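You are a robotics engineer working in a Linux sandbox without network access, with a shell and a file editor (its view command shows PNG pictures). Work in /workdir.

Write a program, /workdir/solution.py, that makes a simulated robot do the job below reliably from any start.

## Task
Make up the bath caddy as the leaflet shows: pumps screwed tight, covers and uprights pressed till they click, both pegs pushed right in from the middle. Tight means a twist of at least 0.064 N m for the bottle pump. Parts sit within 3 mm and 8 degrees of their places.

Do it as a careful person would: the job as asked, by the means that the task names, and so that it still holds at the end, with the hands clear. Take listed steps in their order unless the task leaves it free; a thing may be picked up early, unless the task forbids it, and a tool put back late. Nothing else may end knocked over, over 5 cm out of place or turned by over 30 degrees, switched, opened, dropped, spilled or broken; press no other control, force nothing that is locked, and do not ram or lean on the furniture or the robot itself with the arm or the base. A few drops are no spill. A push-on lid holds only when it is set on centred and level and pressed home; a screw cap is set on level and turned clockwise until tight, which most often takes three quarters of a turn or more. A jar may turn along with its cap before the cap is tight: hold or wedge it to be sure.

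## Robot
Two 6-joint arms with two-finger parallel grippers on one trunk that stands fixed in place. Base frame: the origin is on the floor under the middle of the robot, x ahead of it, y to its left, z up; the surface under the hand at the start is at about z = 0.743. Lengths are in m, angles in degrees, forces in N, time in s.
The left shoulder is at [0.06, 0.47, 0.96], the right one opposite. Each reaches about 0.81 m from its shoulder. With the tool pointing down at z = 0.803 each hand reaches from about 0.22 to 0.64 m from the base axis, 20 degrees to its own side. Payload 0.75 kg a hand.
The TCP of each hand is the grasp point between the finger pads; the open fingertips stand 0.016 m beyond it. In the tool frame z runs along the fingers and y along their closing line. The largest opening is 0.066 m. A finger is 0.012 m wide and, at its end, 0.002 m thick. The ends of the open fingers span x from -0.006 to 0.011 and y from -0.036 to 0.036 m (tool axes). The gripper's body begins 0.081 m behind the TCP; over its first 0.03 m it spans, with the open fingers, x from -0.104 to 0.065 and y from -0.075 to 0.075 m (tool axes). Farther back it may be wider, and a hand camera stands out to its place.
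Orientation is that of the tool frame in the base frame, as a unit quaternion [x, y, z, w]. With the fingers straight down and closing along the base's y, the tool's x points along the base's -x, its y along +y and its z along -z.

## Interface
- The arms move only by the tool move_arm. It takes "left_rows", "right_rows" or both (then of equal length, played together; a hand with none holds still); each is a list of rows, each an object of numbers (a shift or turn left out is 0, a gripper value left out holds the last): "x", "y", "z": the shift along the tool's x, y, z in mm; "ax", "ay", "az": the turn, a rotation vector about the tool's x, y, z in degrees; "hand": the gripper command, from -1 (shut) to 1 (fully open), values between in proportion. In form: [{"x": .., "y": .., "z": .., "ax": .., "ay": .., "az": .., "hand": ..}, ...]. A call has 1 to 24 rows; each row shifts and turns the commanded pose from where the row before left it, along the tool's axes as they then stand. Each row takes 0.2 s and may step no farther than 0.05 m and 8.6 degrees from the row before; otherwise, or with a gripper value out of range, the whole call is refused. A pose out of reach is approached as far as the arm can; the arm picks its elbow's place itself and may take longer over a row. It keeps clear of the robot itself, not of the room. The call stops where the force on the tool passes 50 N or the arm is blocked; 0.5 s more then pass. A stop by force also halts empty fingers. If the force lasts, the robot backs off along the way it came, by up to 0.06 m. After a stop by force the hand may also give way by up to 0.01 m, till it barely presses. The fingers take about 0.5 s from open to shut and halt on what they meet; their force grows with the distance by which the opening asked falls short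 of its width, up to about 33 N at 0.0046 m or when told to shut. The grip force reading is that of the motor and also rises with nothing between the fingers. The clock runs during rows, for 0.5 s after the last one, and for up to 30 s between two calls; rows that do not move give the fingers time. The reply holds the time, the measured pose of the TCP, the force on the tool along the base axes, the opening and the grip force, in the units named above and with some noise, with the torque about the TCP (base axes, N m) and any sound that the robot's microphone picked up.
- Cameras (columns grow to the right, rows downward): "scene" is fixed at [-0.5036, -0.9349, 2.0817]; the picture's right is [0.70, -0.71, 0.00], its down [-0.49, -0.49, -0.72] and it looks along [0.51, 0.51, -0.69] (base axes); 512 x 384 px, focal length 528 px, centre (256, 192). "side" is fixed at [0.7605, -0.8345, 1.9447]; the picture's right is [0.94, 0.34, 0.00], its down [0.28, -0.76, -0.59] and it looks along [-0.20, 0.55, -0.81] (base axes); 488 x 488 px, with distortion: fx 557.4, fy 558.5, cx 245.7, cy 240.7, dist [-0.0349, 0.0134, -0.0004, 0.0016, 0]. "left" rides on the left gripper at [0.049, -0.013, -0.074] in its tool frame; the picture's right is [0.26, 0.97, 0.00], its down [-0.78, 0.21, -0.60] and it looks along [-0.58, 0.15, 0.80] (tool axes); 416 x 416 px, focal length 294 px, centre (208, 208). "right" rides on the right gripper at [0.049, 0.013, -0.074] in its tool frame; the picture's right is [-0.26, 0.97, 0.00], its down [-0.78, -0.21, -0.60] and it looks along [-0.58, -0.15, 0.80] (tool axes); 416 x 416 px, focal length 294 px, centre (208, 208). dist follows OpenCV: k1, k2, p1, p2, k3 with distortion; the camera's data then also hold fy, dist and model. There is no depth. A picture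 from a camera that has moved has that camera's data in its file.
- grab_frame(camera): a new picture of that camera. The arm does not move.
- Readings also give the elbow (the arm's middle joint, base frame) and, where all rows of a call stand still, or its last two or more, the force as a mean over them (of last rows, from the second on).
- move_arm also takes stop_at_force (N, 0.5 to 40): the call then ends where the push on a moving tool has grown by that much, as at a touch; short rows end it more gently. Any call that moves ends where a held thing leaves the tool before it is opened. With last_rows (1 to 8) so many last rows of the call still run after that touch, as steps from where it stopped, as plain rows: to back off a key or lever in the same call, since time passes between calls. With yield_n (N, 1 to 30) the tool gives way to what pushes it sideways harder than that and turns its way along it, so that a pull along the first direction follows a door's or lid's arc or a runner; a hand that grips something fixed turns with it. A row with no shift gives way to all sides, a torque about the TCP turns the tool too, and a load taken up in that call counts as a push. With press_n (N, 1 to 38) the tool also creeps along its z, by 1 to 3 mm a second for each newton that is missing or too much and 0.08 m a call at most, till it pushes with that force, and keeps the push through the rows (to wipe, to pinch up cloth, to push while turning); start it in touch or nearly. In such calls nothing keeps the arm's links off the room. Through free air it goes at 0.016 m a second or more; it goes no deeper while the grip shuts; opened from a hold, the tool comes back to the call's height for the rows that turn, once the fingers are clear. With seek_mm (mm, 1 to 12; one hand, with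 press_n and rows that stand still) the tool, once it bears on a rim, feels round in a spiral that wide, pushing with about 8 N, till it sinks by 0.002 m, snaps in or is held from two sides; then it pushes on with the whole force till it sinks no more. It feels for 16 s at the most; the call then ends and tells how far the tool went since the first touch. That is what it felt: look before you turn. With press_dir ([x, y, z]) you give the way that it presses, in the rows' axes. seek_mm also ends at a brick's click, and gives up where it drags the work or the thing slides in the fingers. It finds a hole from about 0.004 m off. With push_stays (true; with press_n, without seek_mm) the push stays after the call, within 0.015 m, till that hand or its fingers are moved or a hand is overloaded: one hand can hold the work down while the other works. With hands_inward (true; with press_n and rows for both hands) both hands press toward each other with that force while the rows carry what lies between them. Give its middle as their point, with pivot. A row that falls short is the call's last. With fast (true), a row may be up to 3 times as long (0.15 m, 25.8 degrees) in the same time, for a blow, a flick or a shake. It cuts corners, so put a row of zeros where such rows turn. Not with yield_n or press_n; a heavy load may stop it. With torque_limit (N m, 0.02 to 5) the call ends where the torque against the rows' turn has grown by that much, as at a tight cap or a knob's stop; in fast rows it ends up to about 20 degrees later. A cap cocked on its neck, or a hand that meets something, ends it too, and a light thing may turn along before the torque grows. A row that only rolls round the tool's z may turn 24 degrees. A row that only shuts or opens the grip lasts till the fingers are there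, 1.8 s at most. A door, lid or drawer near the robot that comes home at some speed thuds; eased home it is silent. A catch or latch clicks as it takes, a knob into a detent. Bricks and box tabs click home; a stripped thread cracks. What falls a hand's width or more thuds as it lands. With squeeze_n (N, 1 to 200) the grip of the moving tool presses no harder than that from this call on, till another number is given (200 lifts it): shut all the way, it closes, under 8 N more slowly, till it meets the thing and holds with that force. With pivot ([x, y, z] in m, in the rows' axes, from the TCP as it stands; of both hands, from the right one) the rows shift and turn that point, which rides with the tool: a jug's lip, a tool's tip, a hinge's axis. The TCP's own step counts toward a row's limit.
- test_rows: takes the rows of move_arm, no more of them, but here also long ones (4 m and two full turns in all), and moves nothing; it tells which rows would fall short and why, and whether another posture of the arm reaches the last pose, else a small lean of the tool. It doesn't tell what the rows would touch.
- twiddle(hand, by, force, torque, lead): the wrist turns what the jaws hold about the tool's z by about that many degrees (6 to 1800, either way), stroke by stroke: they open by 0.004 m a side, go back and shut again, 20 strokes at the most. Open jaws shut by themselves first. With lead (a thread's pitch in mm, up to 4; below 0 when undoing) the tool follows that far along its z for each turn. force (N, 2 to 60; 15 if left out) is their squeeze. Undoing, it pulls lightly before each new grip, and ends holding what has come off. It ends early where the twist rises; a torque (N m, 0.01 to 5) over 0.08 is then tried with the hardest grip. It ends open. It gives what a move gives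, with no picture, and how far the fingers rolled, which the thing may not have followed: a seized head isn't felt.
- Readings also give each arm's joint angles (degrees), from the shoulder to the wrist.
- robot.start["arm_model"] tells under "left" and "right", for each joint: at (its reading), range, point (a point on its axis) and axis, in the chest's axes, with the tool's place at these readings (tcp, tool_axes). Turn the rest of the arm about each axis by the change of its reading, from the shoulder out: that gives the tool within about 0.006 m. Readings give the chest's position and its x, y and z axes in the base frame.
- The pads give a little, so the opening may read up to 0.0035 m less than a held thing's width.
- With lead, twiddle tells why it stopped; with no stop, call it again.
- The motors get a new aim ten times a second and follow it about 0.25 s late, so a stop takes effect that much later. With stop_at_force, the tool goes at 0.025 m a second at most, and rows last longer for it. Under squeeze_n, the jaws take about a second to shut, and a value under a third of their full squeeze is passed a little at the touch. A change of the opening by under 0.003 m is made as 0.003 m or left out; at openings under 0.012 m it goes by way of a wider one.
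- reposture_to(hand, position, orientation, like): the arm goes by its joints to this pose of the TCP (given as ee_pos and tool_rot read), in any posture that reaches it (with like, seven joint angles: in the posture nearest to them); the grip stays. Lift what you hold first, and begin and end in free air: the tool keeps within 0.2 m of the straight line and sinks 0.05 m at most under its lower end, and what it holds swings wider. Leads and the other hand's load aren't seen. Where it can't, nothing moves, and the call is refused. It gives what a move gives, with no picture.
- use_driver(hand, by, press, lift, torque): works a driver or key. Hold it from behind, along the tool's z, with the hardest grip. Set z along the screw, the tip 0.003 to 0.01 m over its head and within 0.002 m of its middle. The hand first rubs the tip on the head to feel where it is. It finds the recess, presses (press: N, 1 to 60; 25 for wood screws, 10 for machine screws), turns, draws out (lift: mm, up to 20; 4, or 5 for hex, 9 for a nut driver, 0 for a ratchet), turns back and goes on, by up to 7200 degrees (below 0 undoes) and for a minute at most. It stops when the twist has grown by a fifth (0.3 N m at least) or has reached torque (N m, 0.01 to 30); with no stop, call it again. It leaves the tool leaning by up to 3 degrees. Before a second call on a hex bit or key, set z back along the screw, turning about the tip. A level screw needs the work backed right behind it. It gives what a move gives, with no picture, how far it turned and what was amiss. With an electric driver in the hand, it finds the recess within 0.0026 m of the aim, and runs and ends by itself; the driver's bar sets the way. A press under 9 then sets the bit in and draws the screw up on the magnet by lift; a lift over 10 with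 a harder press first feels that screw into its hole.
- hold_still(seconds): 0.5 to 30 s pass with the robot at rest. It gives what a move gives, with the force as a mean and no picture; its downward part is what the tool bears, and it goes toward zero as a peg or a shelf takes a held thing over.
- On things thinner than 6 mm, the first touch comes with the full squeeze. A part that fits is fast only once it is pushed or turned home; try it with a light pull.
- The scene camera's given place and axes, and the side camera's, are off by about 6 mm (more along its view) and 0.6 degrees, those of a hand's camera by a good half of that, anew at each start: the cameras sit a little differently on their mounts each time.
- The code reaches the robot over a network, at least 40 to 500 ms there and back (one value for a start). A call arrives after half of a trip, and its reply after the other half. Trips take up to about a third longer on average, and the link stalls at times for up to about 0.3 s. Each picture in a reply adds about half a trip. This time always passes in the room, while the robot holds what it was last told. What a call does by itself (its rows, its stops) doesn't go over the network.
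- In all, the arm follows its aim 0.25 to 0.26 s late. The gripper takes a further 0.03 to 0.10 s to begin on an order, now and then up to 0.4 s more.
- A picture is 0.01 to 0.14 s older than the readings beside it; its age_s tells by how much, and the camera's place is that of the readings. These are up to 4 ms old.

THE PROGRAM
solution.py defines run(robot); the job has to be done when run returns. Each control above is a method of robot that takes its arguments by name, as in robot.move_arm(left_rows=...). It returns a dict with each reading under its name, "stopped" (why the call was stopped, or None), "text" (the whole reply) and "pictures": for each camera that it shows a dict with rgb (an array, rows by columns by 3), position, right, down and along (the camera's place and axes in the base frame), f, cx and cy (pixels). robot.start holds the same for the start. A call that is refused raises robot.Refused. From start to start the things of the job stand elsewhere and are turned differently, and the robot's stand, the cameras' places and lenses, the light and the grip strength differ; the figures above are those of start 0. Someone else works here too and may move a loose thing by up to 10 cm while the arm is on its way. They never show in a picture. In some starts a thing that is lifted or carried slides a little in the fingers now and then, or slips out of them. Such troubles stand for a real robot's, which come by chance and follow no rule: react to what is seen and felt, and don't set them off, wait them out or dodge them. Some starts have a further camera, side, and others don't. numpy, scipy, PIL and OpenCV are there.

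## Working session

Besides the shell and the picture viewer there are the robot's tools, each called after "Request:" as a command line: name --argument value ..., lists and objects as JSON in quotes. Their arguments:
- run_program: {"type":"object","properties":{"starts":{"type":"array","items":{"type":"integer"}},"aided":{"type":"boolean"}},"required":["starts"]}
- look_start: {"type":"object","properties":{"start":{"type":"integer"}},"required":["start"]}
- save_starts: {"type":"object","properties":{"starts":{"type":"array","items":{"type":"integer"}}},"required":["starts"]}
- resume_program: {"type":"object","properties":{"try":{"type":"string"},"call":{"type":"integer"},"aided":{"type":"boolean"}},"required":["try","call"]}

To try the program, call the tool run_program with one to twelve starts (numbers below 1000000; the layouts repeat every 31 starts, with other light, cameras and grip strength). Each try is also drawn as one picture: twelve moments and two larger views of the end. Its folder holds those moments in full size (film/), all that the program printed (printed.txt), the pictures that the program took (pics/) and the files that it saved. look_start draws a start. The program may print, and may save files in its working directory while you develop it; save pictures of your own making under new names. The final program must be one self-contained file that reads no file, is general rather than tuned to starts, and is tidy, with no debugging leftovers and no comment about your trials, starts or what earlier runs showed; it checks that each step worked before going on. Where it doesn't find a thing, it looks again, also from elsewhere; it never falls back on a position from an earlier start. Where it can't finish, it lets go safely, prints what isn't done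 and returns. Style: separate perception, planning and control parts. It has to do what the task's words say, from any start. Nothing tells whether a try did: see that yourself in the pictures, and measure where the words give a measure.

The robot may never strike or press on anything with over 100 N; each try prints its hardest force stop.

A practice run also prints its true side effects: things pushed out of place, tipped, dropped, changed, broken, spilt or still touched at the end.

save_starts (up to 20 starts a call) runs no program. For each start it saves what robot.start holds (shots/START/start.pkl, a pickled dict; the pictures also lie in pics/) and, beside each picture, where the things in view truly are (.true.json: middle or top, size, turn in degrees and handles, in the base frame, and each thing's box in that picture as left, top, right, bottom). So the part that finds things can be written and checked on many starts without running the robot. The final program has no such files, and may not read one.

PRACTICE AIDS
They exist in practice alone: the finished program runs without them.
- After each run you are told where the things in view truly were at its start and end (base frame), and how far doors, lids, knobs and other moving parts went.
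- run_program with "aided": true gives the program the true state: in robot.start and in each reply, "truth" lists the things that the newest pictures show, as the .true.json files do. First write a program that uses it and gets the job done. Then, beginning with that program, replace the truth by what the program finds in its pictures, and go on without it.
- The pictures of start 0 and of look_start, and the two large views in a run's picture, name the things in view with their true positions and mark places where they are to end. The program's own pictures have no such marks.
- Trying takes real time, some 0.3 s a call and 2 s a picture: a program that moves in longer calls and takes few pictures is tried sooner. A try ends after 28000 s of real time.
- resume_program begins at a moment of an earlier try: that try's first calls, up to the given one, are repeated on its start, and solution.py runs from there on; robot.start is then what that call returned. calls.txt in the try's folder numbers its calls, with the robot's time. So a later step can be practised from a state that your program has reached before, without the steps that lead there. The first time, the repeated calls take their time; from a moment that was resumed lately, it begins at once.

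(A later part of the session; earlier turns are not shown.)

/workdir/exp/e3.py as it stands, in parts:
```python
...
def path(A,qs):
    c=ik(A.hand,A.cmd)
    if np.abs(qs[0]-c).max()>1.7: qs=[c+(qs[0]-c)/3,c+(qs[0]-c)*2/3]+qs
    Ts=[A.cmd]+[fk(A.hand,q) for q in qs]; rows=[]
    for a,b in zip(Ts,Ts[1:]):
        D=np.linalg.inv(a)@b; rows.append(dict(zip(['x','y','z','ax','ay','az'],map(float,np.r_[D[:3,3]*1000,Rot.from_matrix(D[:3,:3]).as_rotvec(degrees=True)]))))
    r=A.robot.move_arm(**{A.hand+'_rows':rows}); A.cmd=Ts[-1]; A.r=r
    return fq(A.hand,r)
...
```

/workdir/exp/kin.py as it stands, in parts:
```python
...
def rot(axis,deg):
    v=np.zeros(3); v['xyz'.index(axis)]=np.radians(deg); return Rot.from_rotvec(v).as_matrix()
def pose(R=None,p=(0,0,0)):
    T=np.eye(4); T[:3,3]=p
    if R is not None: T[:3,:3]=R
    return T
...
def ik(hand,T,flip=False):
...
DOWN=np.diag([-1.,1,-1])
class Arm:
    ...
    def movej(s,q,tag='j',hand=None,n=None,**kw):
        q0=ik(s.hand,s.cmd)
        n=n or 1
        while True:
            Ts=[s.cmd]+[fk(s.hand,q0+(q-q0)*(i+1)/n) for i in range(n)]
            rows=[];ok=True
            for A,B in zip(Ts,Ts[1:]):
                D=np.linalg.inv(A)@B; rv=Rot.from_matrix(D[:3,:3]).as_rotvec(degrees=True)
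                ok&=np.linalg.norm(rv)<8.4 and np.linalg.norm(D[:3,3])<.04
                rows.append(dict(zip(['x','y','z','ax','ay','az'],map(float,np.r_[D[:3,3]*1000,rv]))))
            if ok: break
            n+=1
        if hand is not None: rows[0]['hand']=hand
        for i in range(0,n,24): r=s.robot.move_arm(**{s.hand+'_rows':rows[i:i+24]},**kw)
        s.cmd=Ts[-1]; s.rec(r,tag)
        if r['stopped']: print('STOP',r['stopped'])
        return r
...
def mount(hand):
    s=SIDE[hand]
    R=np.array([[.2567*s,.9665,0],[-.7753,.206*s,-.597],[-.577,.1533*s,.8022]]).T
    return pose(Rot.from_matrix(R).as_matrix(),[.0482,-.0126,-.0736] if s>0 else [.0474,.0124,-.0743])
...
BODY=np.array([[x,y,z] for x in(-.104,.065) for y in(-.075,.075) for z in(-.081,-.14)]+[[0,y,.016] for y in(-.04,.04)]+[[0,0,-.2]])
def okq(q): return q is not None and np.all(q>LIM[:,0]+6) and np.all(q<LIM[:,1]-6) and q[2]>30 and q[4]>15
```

```bash
cd /workdir
sed -i 's/        n=n or 1$/        n=n or int(np.abs(q-q0).max()\/8)+1/' exp/kin.py
cat > exp/pickviews.py <<'E'
import sys; sys.path.insert(0,'/workdir/exp')
from kin import *
import cv2
log=pickle.load(open('runs/006_start28/log.pkl','rb'))
mx=np.percentile([e['r']['pictures']['left']['rgb'].max(2) for e in log if e['tag']=='pic' and e['hand']=='left'],90,axis=0)
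mask=cv2.erode((mx>75).astype('u1'),np.ones((21,21)),borderValue=0)
rng=np.random.default_rng(1)
G=np.array([(x,y,.76) for x in np.arange(.26,.81,.03) for y in np.arange(-.15,.62,.03) if x<.7 or y>.18])
wt=np.where(G[:,1]<0,.4,1)
C=[]
while len(C)<6000:
    par=(round(rng.uniform(.2,.72),2),round(rng.uniform(-.05,.65),2),round(rng.uniform(1.0,1.1),2),int(rng.integers(-4,9)*5),int(rng.integers(-6,7)*5),int(rng.integers(-16,17)*10))
    x,y,z,t,l,r=par; h=np.degrees(np.arctan2(y-.47,x-.06))
    T=pose(rot('z',h)@rot('y',-t)@rot('x',l)@DOWN@rot('z',r),par[:3]); q=ik('left',T)
    if not okq(q) or q[4]<30 or q[4]>110 or abs(q[5])>160 or q[2]<36 or q[1]<-25: continue
    P=BODY@T[:3,:3].T+T[:3,3]
    if P[:,2].min()<.99 or ((P[:,1]<.42)&(P[:,0]>.57+(P[:,2]-.74)*.4)).any(): continue
    K=T@mount('left'); X=(G-K[:3,3])@K[:3,:3]; uv=(X[:,:2]/np.maximum(X[:,2:],1e-3)*294+208).astype(int)
    ok=(uv>=0).all(1)&(uv<416).all(1); ok[ok]=mask[uv[ok,1],uv[ok,0]]>0
    d=K[:3,3]-G; n=np.linalg.norm(d,axis=1); d/=n[:,None]
    B=np.array([[0,0,1]]+[[.6*np.cos(a),.6*np.sin(a),.8] for a in np.arange(5)*2*np.pi/5+np.pi])
    C.append((par,q,ok[:,None]*np.exp((d@B.T-1)*9)*np.minimum(1,.36/n[:,None])**2*[2,1,1,1,1,1]))
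V=np.array([c[2] for c in C],'f4'); S=0;sel=[]
for k in range(18):
    sc=((np.log(.15+S+V).sum(2)*.3+np.log(.2+(S+V).sum(2)))*wt).sum(1); i=sc.argmax(); S=S+V[i]; sel.append(i)
Q=np.array([C[i][1] for i in sel]); o=list(np.argsort(Q[:,5]))
cost=lambda o:sum(np.linalg.norm((Q[a]-Q[b])*[2,2,1.5,1,1,1]) for a,b in zip(o,o[1:]))
for it in range(20000):
    i,j=sorted(rng.integers(0,len(o)+1,2)); p=o[:i]+o[i:j][::-1]+o[j:]
    if cost(p)<cost(o): o=p
for i in o: print(C[sel[i]][0],Q[i].round(), V[sel[i]][(abs(G[:,1])<.1)&(abs(G[:,0]-.47)<.1)].any(1).mean().round(1))
print([C[sel[i]][0] for i in o]); print(np.percentile((V[sel].sum(2)>.1).sum(0),[0,5,50]))
E
python3 exp/pickviews.py
```

```text
(0.58, 0.64, 1.02, 25, -30, -160) [  30.   26.   69.  -37.   71. -133.] 0.0
(0.58, 0.55, 1.1, 30, -30, -160) [  22.   19.   67.  -37.   76. -136.] 0.3
(0.63, 0.47, 1.06, 25, -10, -150) [   4.   27.   55.  -12.   74. -143.] 0.0
(0.63, 0.47, 1.06, 25, -10, -150) [   4.   27.   55.  -12.   74. -143.] 0.0
(0.62, 0.28, 1.03, 25, -15, -160) [ -13.   33.   52.  -18.   72. -149.] 0.4
(0.62, 0.28, 1.03, 25, -15, -160) [ -13.   33.   52.  -18.   72. -149.] 0.4
(0.56, 0.17, 1.04, 20, -25, -110) [-22.  38.  42. -28.  85. -98.] 0.7
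(0.45, 0.06, 1.03, 15, -30, -100) [-36.  38.  44. -32.  89. -87.] 0.9
(0.44, 0.0, 1.07, 30, -5, -130) [ -49.   33.   46.   -6.   72. -126.] 0.9
(0.4, 0.11, 1.07, 25, -5, -120) [ -44.   10.   79.   -7.   66. -115.] 0.7
(0.31, 0.09, 1.06, 40, 0, -140) [ -57.   -5.  105.    0.   40. -140.] 0.9
(0.36, 0.14, 1.08, 30, -10, -140) [ -42.   -2.   94.  -15.   60. -127.] 0.8
(0.37, 0.41, 1.08, -15, -5, 0) [ -8.   2.  86.  -5. 108.   1.] 0.0
(0.33, 0.47, 1.02, 10, 25, 100) [-19. -19. 121.  27.  78.  72.] 0.0
(0.33, 0.47, 1.02, 10, 25, 100) [-19. -19. 121.  27.  78.  72.] 0.0
(0.45, 0.4, 1.08, 0, 30, 90) [-24.  10.  79.  29.  98.  78.] 0.3
(0.59, 0.37, 1.04, 10, 20, 130) [-18.  33.  47.  21.  92. 123.] 0.5
(0.56, 0.15, 1.03, 20, 25, 160) [-42.  42.  38.  28.  85. 148.] 0.2
[(0.58, 0.64, 1.02, 25, -30, -160), (0.58, 0.55, 1.1, 30, -30, -160), (0.63, 0.47, 1.06, 25, -10, -150), (0.63, 0.47, 1.06, 25, -10, -150), (0.62, 0.28, 1.03, 25, -15, -160), (0.62, 0.28, 1.03, 25, -15, -160), (0.56, 0.17, 1.04, 20, -25, -110), (0.45, 0.06, 1.03, 15, -30, -100), (0.44, 0.0, 1.07, 30, -5, -130), (0.4, 0.11, 1.07, 25, -5, -120), (0.31, 0.09, 1.06, 40, 0, -140), (0.36, 0.14, 1.08, 30, -10, -140), (0.37, 0.41, 1.08, -15, -5, 0), (0.33, 0.47, 1.02, 10, 25, 100), (0.33, 0.47, 1.02, 10, 25, 100), (0.45, 0.4, 1.08, 0, 30, 90), (0.59, 0.37, 1.04, 10, 20, 130), (0.56, 0.15, 1.03, 20, 25, 160)]
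[1. 2. 9.]
```

```bash
cd /workdir && ls -la . exp tools src runs
```

```text
.:
total 52
drwxr-xr-x 10 agent agent 4096 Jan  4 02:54 .
drwxr-xr-x 22 root  root  4096 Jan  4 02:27 ..
drwxr-xr-x  2 agent agent 4096 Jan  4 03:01 exp
drwxr-xr-x  2 agent agent 4096 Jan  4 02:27 pics
drwxr-xr-x 15 agent agent 4096 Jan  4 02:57 runs
drwxr-xr-x 37 agent agent 4096 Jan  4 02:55 shots
-rw-r--r--  1 agent agent 6214 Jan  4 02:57 solution.py
drwxr-xr-x  2 agent agent 4096 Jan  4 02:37 src
drwxr-xr-x  3 agent agent 4096 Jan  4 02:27 start0
drwxr-xr-x  2 agent agent 4096 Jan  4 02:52 tmp
drwxr-xr-x  2 agent agent 4096 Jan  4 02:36 tools

exp:
total 52
drwxr-xr-x  2 agent agent 4096 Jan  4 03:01 .
drwxr-xr-x 10 agent agent 4096 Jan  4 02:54 ..
-rw-r--r--  1 agent agent 4111 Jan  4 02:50 basefit.py
-rw-r--r--  1 agent agent  933 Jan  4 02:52 crops.py
-rw-r--r--  1 agent agent 1629 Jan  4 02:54 ctl.py
-rw-r--r--  1 agent agent 1004 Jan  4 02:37 e1.py
-rw-r--r--  1 agent agent 1146 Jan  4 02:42 e2.py
-rw-r--r--  1 agent agent 1959 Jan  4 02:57 e3.py
-rw-r--r--  1 agent agent 2335 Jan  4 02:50 errfit.py
-rw-r--r--  1 agent agent 4281 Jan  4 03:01 kin.py
-rw-r--r--  1 agent agent 2133 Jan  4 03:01 pickviews.py

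runs:
total 60
drwxr-xr-x 15 agent agent 4096 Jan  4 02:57 .
drwxr-xr-x 10 agent agent 4096 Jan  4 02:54 ..
drwxr-xr-x  3 agent agent 4096 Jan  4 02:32 002_start1
drwxr-xr-x  4 agent agent 4096 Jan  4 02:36 004_start0
drwxr-xr-x  4 agent agent 4096 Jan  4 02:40 005_start0
drwxr-xr-x  4 agent agent 4096 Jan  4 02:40 005_start1
drwxr-xr-x  4 agent agent 4096 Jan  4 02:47 006_start0
drwxr-xr-x  4 agent agent 4096 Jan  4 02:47 006_start14
drwxr-xr-x  4 agent agent 4096 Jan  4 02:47 006_start2
drwxr-xr-x  4 agent agent 4096 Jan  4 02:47 006_start24
drwxr-xr-x  4 agent agent 4096 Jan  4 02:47 006_start28
drwxr-xr-x  4 agent agent 4096 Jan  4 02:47 006_start30
drwxr-xr-x  4 agent agent 4096 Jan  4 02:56 008_start0
drwxr-xr-x  4 agent agent 4096 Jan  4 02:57 009_start0
drwxr-xr-x  4 agent agent 4096 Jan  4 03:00 010_start0

src:
total 8
drwxr-xr-x  2 agent agent 4096 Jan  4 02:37 .
drwxr-xr-x 10 agent agent 4096 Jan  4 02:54 ..

tools:
total 16
drwxr-xr-x  2 agent agent 4096 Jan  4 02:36 .
drwxr-xr-x 10 agent agent 4096 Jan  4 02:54 ..
-rw-r--r--  1 agent agent  745 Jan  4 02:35 ls_truth.py
-rw-r--r--  1 agent agent  869 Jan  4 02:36 mont.py
```

```bash
cd /workdir && cat exp/kin.py && cat exp/e3.py
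```

```text
import numpy as np, time, pickle
from scipy.spatial.transform import Rotation as Rot
def rot(axis,deg):
    v=np.zeros(3); v['xyz'.index(axis)]=np.radians(deg); return Rot.from_rotvec(v).as_matrix()
def pose(R=None,p=(0,0,0)):
    T=np.eye(4); T[:3,3]=p
    if R is not None: T[:3,:3]=R
    return T
SIDE={'left':1,'right':-1}
L1=np.hypot(.3,.05955); A1=np.degrees(np.arctan2(.05955,.3)); L2=.3; L3=.1997
TOOL=np.array([[0,0,1.],[0,1,0],[-1,0,0]])
LIM=np.array([[-175,175],[-104,70],[2,178],[-175,175],[-105,126],[-175,175.]])
# q: heading(+z), shoulder, elbow, roll(+forearm), pitch, roll(+tool z)
def fk(hand,q,frames=False):
    p0=np.array([.06,.47*SIDE[hand],.96])
    R1=rot('z',q[0]); R2=R1@rot('y',q[1]); pe=p0+R2@[.05955,0,.3]
    R3=R1@rot('y',q[1]+q[2]-90); pw=pe+R3[:,0]*L2
    R4=R3@rot('x',q[3]); R5=R4@rot('y',q[4]); R6=R5@rot('x',q[5])
    T=pose(R6@TOOL,pw+R6[:,0]*L3)
    if frames: return T,np.array([p0,p0,pe,pw,pw,pw]),np.array([[0,0,1],R1[:,1],R1[:,1],R3[:,0],R4[:,1],R5[:,0]])
    return T
def jac(hand,q):
    T,P,A=fk(hand,q,True)
    return np.vstack([np.cross(A,T[:3,3]-P).T,A.T])
def ik(hand,T,flip=False):
    w=T[:3,3]-T[:3,2]*L3-[.06,.47*SIDE[hand],.96]
    r=np.hypot(w[0],w[1]); d=np.linalg.norm(w)
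    if d>L1+L2-1e-4: return None
    q0=np.degrees(np.arctan2(w[1],w[0]))
    up=np.degrees(np.arctan2(r,w[2])-np.arccos((L1*L1+d*d-L2*L2)/(2*L1*d)))
    bend=180-np.degrees(np.arccos((L1*L1+L2*L2-d*d)/(2*L1*L2)))
    q1=up-A1; q2=bend+A1
    M=(rot('z',q0)@rot('y',q1+q2-90)).T@T[:3,:3]@TOOL.T
    q4=np.degrees(np.arccos(np.clip(M[0,0],-1,1))); q3=np.degrees(np.arctan2(M[1,0],-M[2,0])); q5=np.degrees(np.arctan2(M[0,1],M[0,2]))
    return np.array([q0,q1,q2,q3,q4,q5])
def joints(hand,r):
    a=np.array(r[hand+'_joint angles'])[[0,1,3,4,5,6]]
    return a*([-1,1,1,-1,1,-1] if hand=='left' else 1)
def read_pose(hand,r): return pose(Rot.from_quat(r[hand+'_tool_rot']).as_matrix(),r[hand+'_ee_pos'])
DOWN=np.diag([-1.,1,-1])
class Arm:
    def __init__(s,robot,hand,log): s.robot=robot; s.hand=hand; s.log=log; s.cmd=None
    def rec(s,r,tag):
        s.r=r; s.q=joints(s.hand,r)
        s.log.append(dict(tag=tag,hand=s.hand,cmd=s.cmd.copy(),r={k:v for k,v in r.items()}))
    def goto(s,T):
        r=s.robot.reposture_to(hand=s.hand,position=T[:3,3].tolist(),orientation=Rot.from_matrix(T[:3,:3]).as_quat().tolist())
        s.cmd=T.copy(); s.rec(r,'goto')
    def movej(s,q,tag='j',hand=None,n=None,**kw):
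        q0=ik(s.hand,s.cmd)
        n=n or int(np.abs(q-q0).max()/8)+1
        while True:
            Ts=[s.cmd]+[fk(s.hand,q0+(q-q0)*(i+1)/n) for i in range(n)]
            rows=[];ok=True
            for A,B in zip(Ts,Ts[1:]):
                D=np.linalg.inv(A)@B; rv=Rot.from_matrix(D[:3,:3]).as_rotvec(degrees=True)
                ok&=np.linalg.norm(rv)<8.4 and np.linalg.norm(D[:3,3])<.04
                rows.append(dict(zip(['x','y','z','ax','ay','az'],map(float,np.r_[D[:3,3]*1000,rv]))))
            if ok: break
            n+=1
        if hand is not None: rows[0]['hand']=hand
        for i in range(0,n,24): r=s.robot.move_arm(**{s.hand+'_rows':rows[i:i+24]},**kw)
        s.cmd=Ts[-1]; s.rec(r,tag)
        if r['stopped']: print('STOP',r['stopped'])
        return r
    def move(s,T,**kw): return s.movej(ik(s.hand,T),**kw)
    def pic(s):
        r=s.robot.grab_frame(camera=s.hand); s.log.append(dict(tag='pic',hand=s.hand,cmd=s.cmd.copy(),r=r,q=s.q)); return r
def tool_at(hand,p,tilt=0,roll=0,az=0):
    h=np.degrees(np.arctan2(p[1]-.47*SIDE[hand],p[0]-.06))+az
    return pose(rot('z',h)@rot('y',-tilt)@DOWN@rot('z',roll),p)
def mount(hand):
    s=SIDE[hand]
    R=np.array([[.2567*s,.9665,0],[-.7753,.206*s,-.597],[-.577,.1533*s,.8022]]).T
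    return pose(Rot.from_matrix(R).as_matrix(),[.0482,-.0126,-.0736] if s>0 else [.0474,.0124,-.0743])
def look_pose(hand,target,dist,az,el,roll):
    d=rot('z',az)@rot('y',el)@[1,0,0]
    x=rot('z',az)@[0,1,0]
    C=pose(np.array([x,np.cross(d,x),d]).T@rot('z',roll),np.array(target)-d*dist)
    return C@np.linalg.inv(mount(hand))
BODY=np.array([[x,y,z] for x in(-.104,.065) for y in(-.075,.075) for z in(-.081,-.14)]+[[0,y,.016] for y in(-.04,.04)]+[[0,0,-.2]])
def okq(q): return q is not None and np.all(q>LIM[:,0]+6) and np.all(q<LIM[:,1]-6) and q[2]>30 and q[4]>15
def fq(h,r):
    q=joints(h,r); J=jac(h,q)*np.pi/180; T=fk(h,q); M=read_pose(h,r)
    e=np.r_[M[:3,3]-T[:3,3],Rot.from_matrix(M[:3,:3]@T[:3,:3].T).as_rotvec()]; w=np.r_[[1/.00007]*3,[1/.0008]*3]
    return q+np.linalg.lstsq(np.vstack([J*w[:,None],np.eye(6)/.04]),np.r_[e*w,np.zeros(6)],rcond=None)[0]
def path(A,qs):
    c=ik(A.hand,A.cmd)
    if np.abs(qs[0]-c).max()>1.7: qs=[c+(qs[0]-c)/3,c+(qs[0]-c)*2/3]+qs
    Ts=[A.cmd]+[fk(A.hand,q) for q in qs]; rows=[]
    for a,b in zip(Ts,Ts[1:]):
        D=np.linalg.inv(a)@b; rows.append(dict(zip(['x','y','z','ax','ay','az'],map(float,np.r_[D[:3,3]*1000,Rot.from_matrix(D[:3,:3]).as_rotvec(degrees=True)]))))
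    r=A.robot.move_arm(**{A.hand+'_rows':rows}); A.cmd=Ts[-1]; A.r=r
    return fq(A.hand,r)
def run(robot):
    np.set_printoptions(linewidth=220,precision=2,suppress=True)
    log=[]; rng=np.random.default_rng(0); D={}
    L=Arm(robot,'left',log); R=Arm(robot,'right',log)
    R.goto(pose(DOWN,[.3,-.45,1.05])); T=tool_at('left',[.42,.05,.93],30,20,15); L.goto(T)
    q0=ik('left',T); q=q0.copy()
    for s in (1,-1):
        for i in range(26):
            q=q+s*.08; D.setdefault('ramp',[]).append(np.r_[q-q0,path(L,[q])-q0])
    for i in range(14):
        q=q0+rng.normal(0,1,6); d=np.ones(6)
        for n,a in((4,.3),(10,.15),(2,.8)):
            D.setdefault(f'app{n}',[]).append(path(L,[q-d*2.5]*3+[q-d*a*k for k in range(n,-1,-1)])-q)
            if n==4: D.setdefault('app4+wait',[]).append(path(L,[q]*8)-q)
        for name,amp in(('dith1',np.linspace(1.1,0,20)*(-1.)**np.arange(20)),('dith2',np.repeat(np.linspace(1.0,0,11)*(-1.)**np.arange(11),2))):
            sg=rng.choice([-1,1],6)
            D.setdefault(name,[]).append(path(L,[q+a*sg*np.array([.6,1,.8,.6,.6,.6]) for a in amp])-q)
    for k,v in D.items():
        if k=='ramp': pass
        else: print(k,np.mean(v,0),np.std(v,0),np.std(np.array(v)@jac('left',q0)[:3].T*np.pi/180*1000,0))
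    pickle.dump(D,open('D.pkl','wb'))
```

```bash
cd /workdir && cat exp/basefit.py && cat exp/errfit.py && cat exp/ctl.py && cat exp/pickviews.py && cat tools/mont.py
```

```text
import sys; sys.path.insert(0,'/workdir/exp')
from kin import *
import cv2
def rect(cx,cy,a,b,z): 
    c=[(cx-a/2,cy-b/2,z),(cx+a/2,cy-b/2,z),(cx+a/2,cy+b/2,z),(cx-a/2,cy+b/2,z)]
    return [(c[i],c[(i+1)%4]) for i in range(4)]
segs=rect(0,0,256,140,28)
for x in(-1,1):
    segs+=rect(107*x,0,13,26.5,27)+rect(0,37.5*x,51,29.3,27)
    for y in(-1,1): segs+=rect(61.5*x,37.5*y,43.3,43.3,27)
segs+=rect(0,0,49,9,27)
P=[];D=[]
for a,b in segs:
    a=np.array(a);b=np.array(b);n=max(2,int(np.linalg.norm(b-a)/5))
    for t in (np.arange(n)+.5)/n: P.append(a+(b-a)*t);D.append((b-a)/np.linalg.norm(b-a))
P=np.array(P)/1000;D=np.array(D)
def campose(p): return pose(Rot.from_matrix(np.array([p['right'],p['down'],p['along']]).T).as_matrix(),p['position'])
def proj(X): return X[:,:2]/X[:,2:]*294+207.5
def samp(im,uv): return cv2.remap(im,uv[...,0].astype('f4'),uv[...,1].astype('f4'),cv2.INTER_LINEAR)
def geom(T,k):
    X=P*k@T[:3,:3].T+T[:3,3]; uv=proj(X); t=proj(X+D@T[:3,:3].T*1e-3)-uv; t/=np.linalg.norm(t,axis=1)[:,None]
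    return X,uv,t,t[:,::-1]*[1,-1]
def fit(rgb,T,k,mask):
    im=rgb.astype('f4')
    g=cv2.GaussianBlur(im[...,0],(0,0),2); G=np.dstack([cv2.Sobel(g,-1,1,0),cv2.Sobel(g,-1,0,1)]); G=G/(np.linalg.norm(G,axis=2,keepdims=True)+30)*mask[...,None]
    for span,n in((8,21),(1,7)):
      best=(-1,)
      for rz in np.linspace(-span,span,7 if span>2 else 5)*(1 if span>2 else 2):
        X,uv,t,nn=geom(pose(rot('z',rz))@T,k); X=X[::3];nn=nn[::3]
        rv=np.array([(a,b,0) for a in np.linspace(-span,span,n) for b in np.linspace(-span,span,n)]); Rs=Rot.from_rotvec(rv,degrees=True).as_matrix()
        Y=np.einsum('rij,nj->rni',Rs,X); sc=np.abs((samp(G,Y[...,:2]/Y[...,2:]*294+207.5)*nn).sum(-1)).mean(1)
        i=sc.argmax()
        if sc[i]>best[0]: best=(sc[i],pose(Rs[i]@rot('z',rz)))
      T=best[1]@T
    ims=cv2.GaussianBlur(im,(0,0),.7)
    for R in(8,6,4,3,2,2):
        X,uv,t,n=geom(T,k); s=np.arange(-R-1,R+1.01,.5)
        pr=sum(samp(ims,uv[:,None]+n[:,None]*s[:,None]+t[:,None]*o) for o in(-1,0,1))/3
        g=np.linalg.norm(pr[:,2:]-pr[:,:-2],axis=2); i=g[:,1:-1].argmax(1)+1; ar=np.arange(len(i))
        a,b,c=g[ar,i-1],g[ar,i],g[ar,i+1]; d=s[i+1]+.25*(a-c)/np.minimum(a-2*b+c,-1e-6)
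        ok=(b>=a)&(b>=c)&(b>8)&(samp(mask,uv[None])[0]>.99)&(uv>R+2).all(1)&(uv<414-R).all(1)
        if ok.sum()<60: return None,0,0
        gX=np.c_[n*294/X[:,2:],-(n*(uv-207.5)).sum(1)/X[:,2]]; J=np.c_[gX,np.cross(X,gX)][ok]; d=d[ok]
        x=np.zeros(6)
        for it in range(6):
            w=1/(1+((d-J@x)/(R/5))**2); x=np.linalg.solve(J.T@(J*w[:,None]),J.T@(w*d))
        T=pose(Rot.from_rotvec(x[3:]).as_matrix(),x[:3])@T
    r=d-J@x
    return T,(np.median(np.abs(r)),ok.sum()),J.T@(J*w[:,None])
if __name__=='__main__':
  np.set_printoptions(linewidth=200,precision=1,suppress=True)
  out={}
  for s in (28,2,14,0,30,24):
    log=pickle.load(open(f'/workdir/runs/006_start{s}/log.pkl','rb'))
    th=log[0]['r']['truth']; k=(th[0]['size'][0]/.256+th[8]['size'][0]/.26)/2
    B=pose(rot('z',th[0]['yaw']),th[0]['centre'][:2]+[th[0]['foot_top_z'][0]])
    for h in SIDE:
        pics=[e for e in log[:140 if s==24 else None] if e['tag']=='pic' and e['hand']==h]
        mx=np.percentile([e['r']['pictures'][h]['rgb'].max(2) for e in pics],90,axis=0)
        if s==28: globals()['m'+h]=cv2.erode((mx>75).astype('f4'),np.ones((9,9)))
        for e in pics[:30]:
            p=e['r']['pictures'][h]; C=campose(p)
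            T,qual,H=fit(p['rgb'],np.linalg.inv(C)@B,k,globals()['m'+h])
            if T is None or qual[0]>.3: continue
            Ct=B@np.linalg.inv(T); M=np.linalg.inv(mount(h)); A=C@M; At=Ct@M
            i=[id(x) for x in log].index(id(e))
            out.setdefault((s,h),[]).append(dict(A=A,At=At,H=H,T=T,B=B,k=k,cmd=e['cmd'],prev=log[i-2]['cmd'],C=C))
            if s==28: print(h,ik(h,A),(At-A)[:3,3]*1000,Rot.from_matrix(At[:3,:3]@A[:3,:3].T).as_rotvec(degrees=True),Rot.from_matrix(A[:3,:3].T@At[:3,:3]).as_rotvec(degrees=True),round(qual[0],2),qual[1])
  pickle.dump(out,open('/workdir/tmp/basefit.pkl','wb')); print({k:len(v) for k,v in out.items()})
import sys; sys.path.insert(0,'/workdir/exp')
from kin import *
from scipy.optimize import least_squares
np.set_printoptions(linewidth=220,precision=2,suppress=True)
out=pickle.load(open('/workdir/tmp/basefit.pkl','rb'))
def grav(h,q):
    T,P,A=fk(h,q,True)
    pts=[(P[1]+P[2])/2,P[2]+(P[3]-P[2])*.35,P[2]+(P[3]-P[2])*.85,P[3]+T[:3,2]*.05,P[3]+T[:3,2]*.11-T[:3,0]*.02]; m=[.8,.32,.41,.12,.45]; last=[1,2,3,4,5]
    t=np.zeros(6)
    for p,mm,l in zip(pts,m,last):
        for j in range(l+1): t[j]+=A[j]@np.cross(p-P[j],[0,0,-9.81*mm])
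    return t
def se3(x): return pose(Rot.from_rotvec(x[3:],degrees=True).as_matrix(),x[:3]/1000)
for s in (28,2,14,0,30):
  for mode in sys.argv[1:]:
    data={h:out[(s,h)] for h in SIDE}
    for h in SIDE:
        for d in data[h]:
            d['q']=ik(h,d['A']); d['g']=grav(h,d['q']); d['dir']=np.sign(ik(h,d['cmd'])-ik(h,d['prev'])) if ik(h,d['prev']) is not None else np.zeros(6); d['L']=np.linalg.cholesky(d['H']).T
            F=[np.eye(6)]
            if 'g' in mode: F.append(np.diag(d['g'])[:,1:5])
            if 's' in mode: F.append(np.diag(np.tanh(d['g']/.05))[:,[3,5]])
            if 'd' in mode: F.append(np.diag(d['dir']))
            if 'q' in mode: F.append(np.diag(np.radians(d['q'])))
            if 'c' in mode: F+=[np.diag(np.cos(np.radians(d['q']))),np.diag(np.sin(np.radians(d['q'])))]
            d['F']=np.hstack(F)
    n=d['F'].shape[1]
    def res(x,show=False):
        r=[];E=[]
        for i,h in enumerate(SIDE):
            y=x[5+i*(n+6):5+(i+1)*(n+6)]
            for d in data[h]:
                B=d['B']@se3(np.r_[x[:3],0,0,x[3]])
                C=fk(h,d['q']+d['F']@y[6:])@mount(h)@se3(y[:6])
                T=d['T'].copy(); T[:3,3]*=1+x[4]/100
                D=np.linalg.inv(C)@B@np.linalg.inv(T); e=np.r_[D[:3,3],Rot.from_matrix(D[:3,:3]).as_rotvec()]
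                r.append(d['L']@e/19/.3); E.append(np.r_[((C@T)[:3,3]-B[:3,3])*1000,np.degrees(e[3:])])
            r.append(y[:6]/[3,3,3,.4,.4,.4]);r.append(y[6:]/5)
        if show: return np.array(E)
        return np.concatenate(r+[x[:5]/.4])
    f=least_squares(res,np.zeros(5+2*(n+6)),loss='soft_l1',max_nfev=15)
    print(s,mode,'cost',round(f.cost),'rms',res(f.x,True).std(0),'base',f.x[:5])
    for i in range(2): y=f.x[5+i*(n+6):5+(i+1)*(n+6)]; print('    cam',y[:6],'off',y[6:12],y[12:])
import sys,glob; sys.path.insert(0,'/workdir/exp')
from kin import *
np.set_printoptions(linewidth=220,precision=2,suppress=True)
def grav(h,q):
    T,P,A=fk(h,q,True)
    pts=[(P[1]+P[2])/2,P[2]+(P[3]-P[2])*.35,P[2]+(P[3]-P[2])*.85,P[3]+T[:3,2]*.05,P[3]+T[:3,2]*.11-T[:3,0]*.02]; m=[.8,.32,.41,.12,.45]; last=[1,2,3,4,5]
    t=np.zeros(6)
    for p,mm,l in zip(pts,m,last):
        for j in range(l+1): t[j]+=A[j]@np.cross(p-P[j],[0,0,-9.81*mm])
    return t
if __name__=='__main__':
 MM={'left':[],'right':[]}
 for f in sorted(glob.glob('runs/00[56]_start*/log.pkl')):
  if '24' in f: continue
  log=pickle.load(open(f,'rb'))
  for h in SIDE:
    prev=None;X=[];Y=[]
    for e in log:
        if e['tag']=='start' or e['hand']!=h: continue
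        if e['tag']=='pic':
            p=e['r']['pictures'][h]; C=pose(np.array([p['right'],p['down'],p['along']]).T,p['position'])
            if '005' in f: MM[h].append(np.linalg.inv(read_pose(h,last))@C)
            continue
        last=e['r']
        qc=ik(h,e['cmd']); q=joints(h,e['r'])
        if prev is not None and e['tag'] in('j','small'): X.append((qc-prev,grav(h,q))); Y.append(q-qc)
        prev=qc
    X=np.array(X);Y=np.array(Y); s=f[5:16]+' '+h[0]
    for j in range(6):
        m=np.abs(X[:,0,j])>1.3; d=np.sign(X[m,0,j]); g=X[m,1,j]
        A=np.c_[d*0+1,d,g,d*np.abs(g)][:,:(2,4,4,3,3,2)[j]]; c=np.linalg.lstsq(A,Y[m,j],rcond=None)[0]
        s+=f' |{c} {np.std(Y[m,j]-A@c):.2f}'
    print(s)
 np.set_printoptions(precision=5)
 for h in SIDE: print(np.median(MM[h],0),np.std(MM[h],0).max())
 print(e['r'].keys(),[x['r'].keys() for x in log if x['tag']=='pic'][0])
import sys; sys.path.insert(0,'/workdir/exp')
from kin import *
import cv2
log=pickle.load(open('runs/006_start28/log.pkl','rb'))
mx=np.percentile([e['r']['pictures']['left']['rgb'].max(2) for e in log if e['tag']=='pic' and e['hand']=='left'],90,axis=0)
mask=cv2.erode((mx>75).astype('u1'),np.ones((21,21)),borderValue=0)
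rng=np.random.default_rng(1)
G=np.array([(x,y,.76) for x in np.arange(.26,.81,.03) for y in np.arange(-.15,.62,.03) if x<.7 or y>.18])
wt=np.where(G[:,1]<0,.4,1)
C=[]
while len(C)<6000:
    par=(round(rng.uniform(.2,.72),2),round(rng.uniform(-.05,.65),2),round(rng.uniform(1.0,1.1),2),int(rng.integers(-4,9)*5),int(rng.integers(-6,7)*5),int(rng.integers(-16,17)*10))
    x,y,z,t,l,r=par; h=np.degrees(np.arctan2(y-.47,x-.06))
    T=pose(rot('z',h)@rot('y',-t)@rot('x',l)@DOWN@rot('z',r),par[:3]); q=ik('left',T)
    if not okq(q) or q[4]<30 or q[4]>110 or abs(q[5])>160 or q[2]<36 or q[1]<-25: continue
    P=BODY@T[:3,:3].T+T[:3,3]
    if P[:,2].min()<.99 or ((P[:,1]<.42)&(P[:,0]>.57+(P[:,2]-.74)*.4)).any(): continue
    K=T@mount('left'); X=(G-K[:3,3])@K[:3,:3]; uv=(X[:,:2]/np.maximum(X[:,2:],1e-3)*294+208).astype(int)
    ok=(uv>=0).all(1)&(uv<416).all(1); ok[ok]=mask[uv[ok,1],uv[ok,0]]>0
    d=K[:3,3]-G; n=np.linalg.norm(d,axis=1); d/=n[:,None]
    B=np.array([[0,0,1]]+[[.6*np.cos(a),.6*np.sin(a),.8] for a in np.arange(5)*2*np.pi/5+np.pi])
    C.append((par,q,ok[:,None]*np.exp((d@B.T-1)*9)*np.minimum(1,.36/n[:,None])**2*[2,1,1,1,1,1]))
V=np.array([c[2] for c in C],'f4'); S=0;sel=[]
for k in range(18):
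    sc=((np.log(.15+S+V).sum(2)*.3+np.log(.2+(S+V).sum(2)))*wt).sum(1); i=sc.argmax(); S=S+V[i]; sel.append(i)
Q=np.array([C[i][1] for i in sel]); o=list(np.argsort(Q[:,5]))
cost=lambda o:sum(np.linalg.norm((Q[a]-Q[b])*[2,2,1.5,1,1,1]) for a,b in zip(o,o[1:]))
for it in range(20000):
    i,j=sorted(rng.integers(0,len(o)+1,2)); p=o[:i]+o[i:j][::-1]+o[j:]
    if cost(p)<cost(o): o=p
for i in o: print(C[sel[i]][0],Q[i].round(), V[sel[i]][(abs(G[:,1])<.1)&(abs(G[:,0]-.47)<.1)].any(1).mean().round(1))
print([C[sel[i]][0] for i in o]); print(np.percentile((V[sel].sum(2)>.1).sum(0),[0,5,50]))
import sys
from PIL import Image, ImageDraw
import argparse,os
ap=argparse.ArgumentParser(); ap.add_argument('f',nargs='+'); ap.add_argument('-s',type=float,default=1); ap.add_argument('-c',type=int,default=4); ap.add_argument('-r',type=int,default=0); ap.add_argument('-o',default='/workdir/tmp/m.png'); ap.add_argument('--crop',default=None)
a=ap.parse_args()
ims=[]
for f in a.f:
    im=Image.open(f).convert('RGB')
    if a.crop: im=im.crop(tuple(map(int,a.crop.split(','))))
    if a.r: im=im.rotate(a.r)
    im=im.resize((int(im.size[0]*a.s),int(im.size[1]*a.s)),Image.LANCZOS)
    ImageDraw.Draw(im).text((2,2),os.path.basename(f),fill=(255,255,0))
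    ims.append(im)
w=max(i.size[0] for i in ims);h=max(i.size[1] for i in ims)
c=min(a.c,len(ims))
M=Image.new('RGB',(w*c,h*((len(ims)+c-1)//c)))
for i,im in enumerate(ims): M.paste(im,(i%c*w,i//c*h))
M.save(a.o)
```

```bash
cd /workdir && ls pics start0/pics shots/0 shots/0/pics runs/006_start28 | head -80; python3 tools/ls_truth.py 0 | head -40; cat tools/ls_truth.py
```

```text
pics:

runs/006_start28:
calls.txt
film
film.png
log.pkl
pics
printed.txt
solution.py

shots/0:
pics
start.pkl

shots/0/pics:
000_left.json
000_left.png
000_left.true.json
000_right.json
000_right.png
000_right.true.json
000_scene.json
000_scene.png
000_scene.true.json
000_side.json
000_side.png
000_side.true.json

start0/pics:
000_left.json
000_left.png
000_right.json
000_right.png
000_scene.json
000_scene.png
000_side.json
000_side.png
== start 0
   black wrapped soap [0.407, -0.526, 0.774] [0.052, 0.029, 0.062] 5.0 0 [0.743, 0.805]
   blue refill bottle [0.529, 0.121, 0.789] [0.043, 0.043, 0.091] 22.0 0 [0.743, 0.834]
   bottle pump [0.416, 0.298, 0.757] [0.027, 0.027, 0.101] -171.0 91 [0.741, 0.773]
   bottle pump [0.454, 0.224, 0.8] [0.027, 0.027, 0.101] -86.0 0 [0.75, 0.851]
   bottle pump [0.524, 0.458, 0.757] [0.027, 0.027, 0.101] -26.0 91 [0.741, 0.773]
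   caddy base [0.416, -0.022, 0.758] [0.264, 0.144, 0.029] -1.0 0 [0.743, 0.772]
   caddy handle [0.356, -0.286, 0.75] [0.268, 0.039, 0.012] -84.0 0 [0.743, 0.756]
   clear pump cover [0.311, 0.194, 0.763] [0.04, 0.04, 0.053] 74.0 90 [0.743, 0.783]
   clear pump cover [0.393, 0.147, 0.77] [0.04, 0.04, 0.053] -110.0 0 [0.744, 0.796]
   green refill bottle [0.523, 0.343, 0.789] [0.043, 0.043, 0.091] -38.0 0 [0.743, 0.834]
   locking peg [0.5, -0.319, 0.752] [0.049, 0.014, 0.018] 123.0 0 [0.743, 0.761]
   locking peg [0.525, -0.429, 0.752] [0.049, 0.014, 0.018] 65.0 0 [0.743, 0.761]
   orange wrapped soap [0.685, -0.436, 0.774] [0.052, 0.029, 0.062] 140.0 0 [0.743, 0.805]
   pink refill bottle [0.634, 0.449, 0.789] [0.043, 0.043, 0.091] 38.0 0 [0.743, 0.834]
   wooden bath token [0.594, -0.382, 0.783] [0.05, 0.008, 0.072] -86.0 0 [0.747, 0.819]
   yellow refill bottle [0.566, 0.236, 0.789] [0.043, 0.043, 0.091] 127.0 0 [0.743, 0.834]
== start 1
   black wrapped soap [0.291, -0.235, 0.775] [0.053, 0.03, 0.064] 48.0 0 [0.743, 0.807]
   blue refill bottle [0.563, 0.126, 0.79] [0.045, 0.045, 0.094] -9.0 0 [0.743, 0.837]
   bottle pump [0.464, 0.304, 0.802] [0.028, 0.028, 0.104] -44.0 0 [0.749, 0.854]
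   bottle pump [0.483, 0.237, 0.802] [0.028, 0.028, 0.104] -92.0 0 [0.749, 0.854]
   bottle pump [0.597, 0.469, 0.757] [0.028, 0.028, 0.104] 39.0 91 [0.737, 0.777]
   caddy base [0.431, 0.003, 0.758] [0.272, 0.149, 0.03] -4.0 0 [0.743, 0.773]
   caddy handle [0.364, -0.304, 0.749] [0.276, 0.04, 0.013] -92.0 0 [0.743, 0.756]
   clear pump cover [0.327, 0.306, 0.764] [0.041, 0.041, 0.054] 83.0 90 [0.743, 0.784]
   clear pump cover [0.352, 0.178, 0.764] [0.041, 0.041, 0.054] -103.0 90 [0.743, 0.784]
   green refill bottle [0.748, 0.301, 0.79] [0.045, 0.045, 0.094] 123.0 0 [0.743, 0.837]
   locking peg [0.46, -0.306, 0.752] [0.05, 0.015, 0.018] -53.0 0 [0.743, 0.761]
   locking peg [0.486, -0.372, 0.752] [0.05, 0.015, 0.018] -137.0 0 [0.743, 0.761]
   orange wrapped soap [0.511, -0.137, 0.775] [0.053, 0.03, 0.064] 141.0 0 [0.743, 0.807]
   pink refill bottle [0.594, 0.233, 0.79] [0.045, 0.045, 0.094] 174.0 0 [0.743, 0.837]
   wooden bath token [0.561, -0.381, 0.784] [0.051, 0.009, 0.074] -92.0 0 [0.746, 0.821]
   yellow refill bottle [0.302, 0.383, 0.79] [0.045, 0.045, 0.094] 171.0 0 [0.743, 0.837]
== start 2
   black wrapped soap [0.306, -0.013, 0.772] [0.052, 0.029, 0.063] 29.0 0 [0.74, 0.803]
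   blue refill bottle [0.438, 0.351, 0.787] [0.044, 0.044, 0.092] -12.0 0 [0.74, 0.833]
   bottle pump [0.461, 0.296, 0.796] [0.027, 0.027, 0.103] 160.0 9 [0.743, 0.85]
   bottle pump [0.488, 0.229, 0.798] [0.027, 0.027, 0.103] -91.0 0 [0.747, 0.85]
   bottle pump [0.542, 0.301, 0.754] [0.027, 0.027, 0.103] 176.0 91 [0.738, 0.77]
import json,glob,sys
for s in range(31):
    th={}
    for f in glob.glob(f'shots/{s}/pics/*.true.json'):
        for t in json.load(open(f))['things']:
            th[(t['name'],tuple(t['centre']) if 'centre' in t else None)]=t
    if s<3:
      print('== start',s)
      for k in sorted(th):
        t=dict(th[k]); t.pop('box',0); print('  ',*t.values())
    else:
      print(s,[ (t['name'][:10],t['centre'],t['size'],t['yaw']) for k,t in th.items() if t['name'] in('caddy base',)], len(th), set(k[0] for k in th)-{'caddy base','blue refill bottle','pink refill bottle','green refill bottle','yellow refill bottle','orange wrapped soap','black wrapped soap','wooden bath token','caddy handle','locking peg','bottle pump','clear pump cover'})
```

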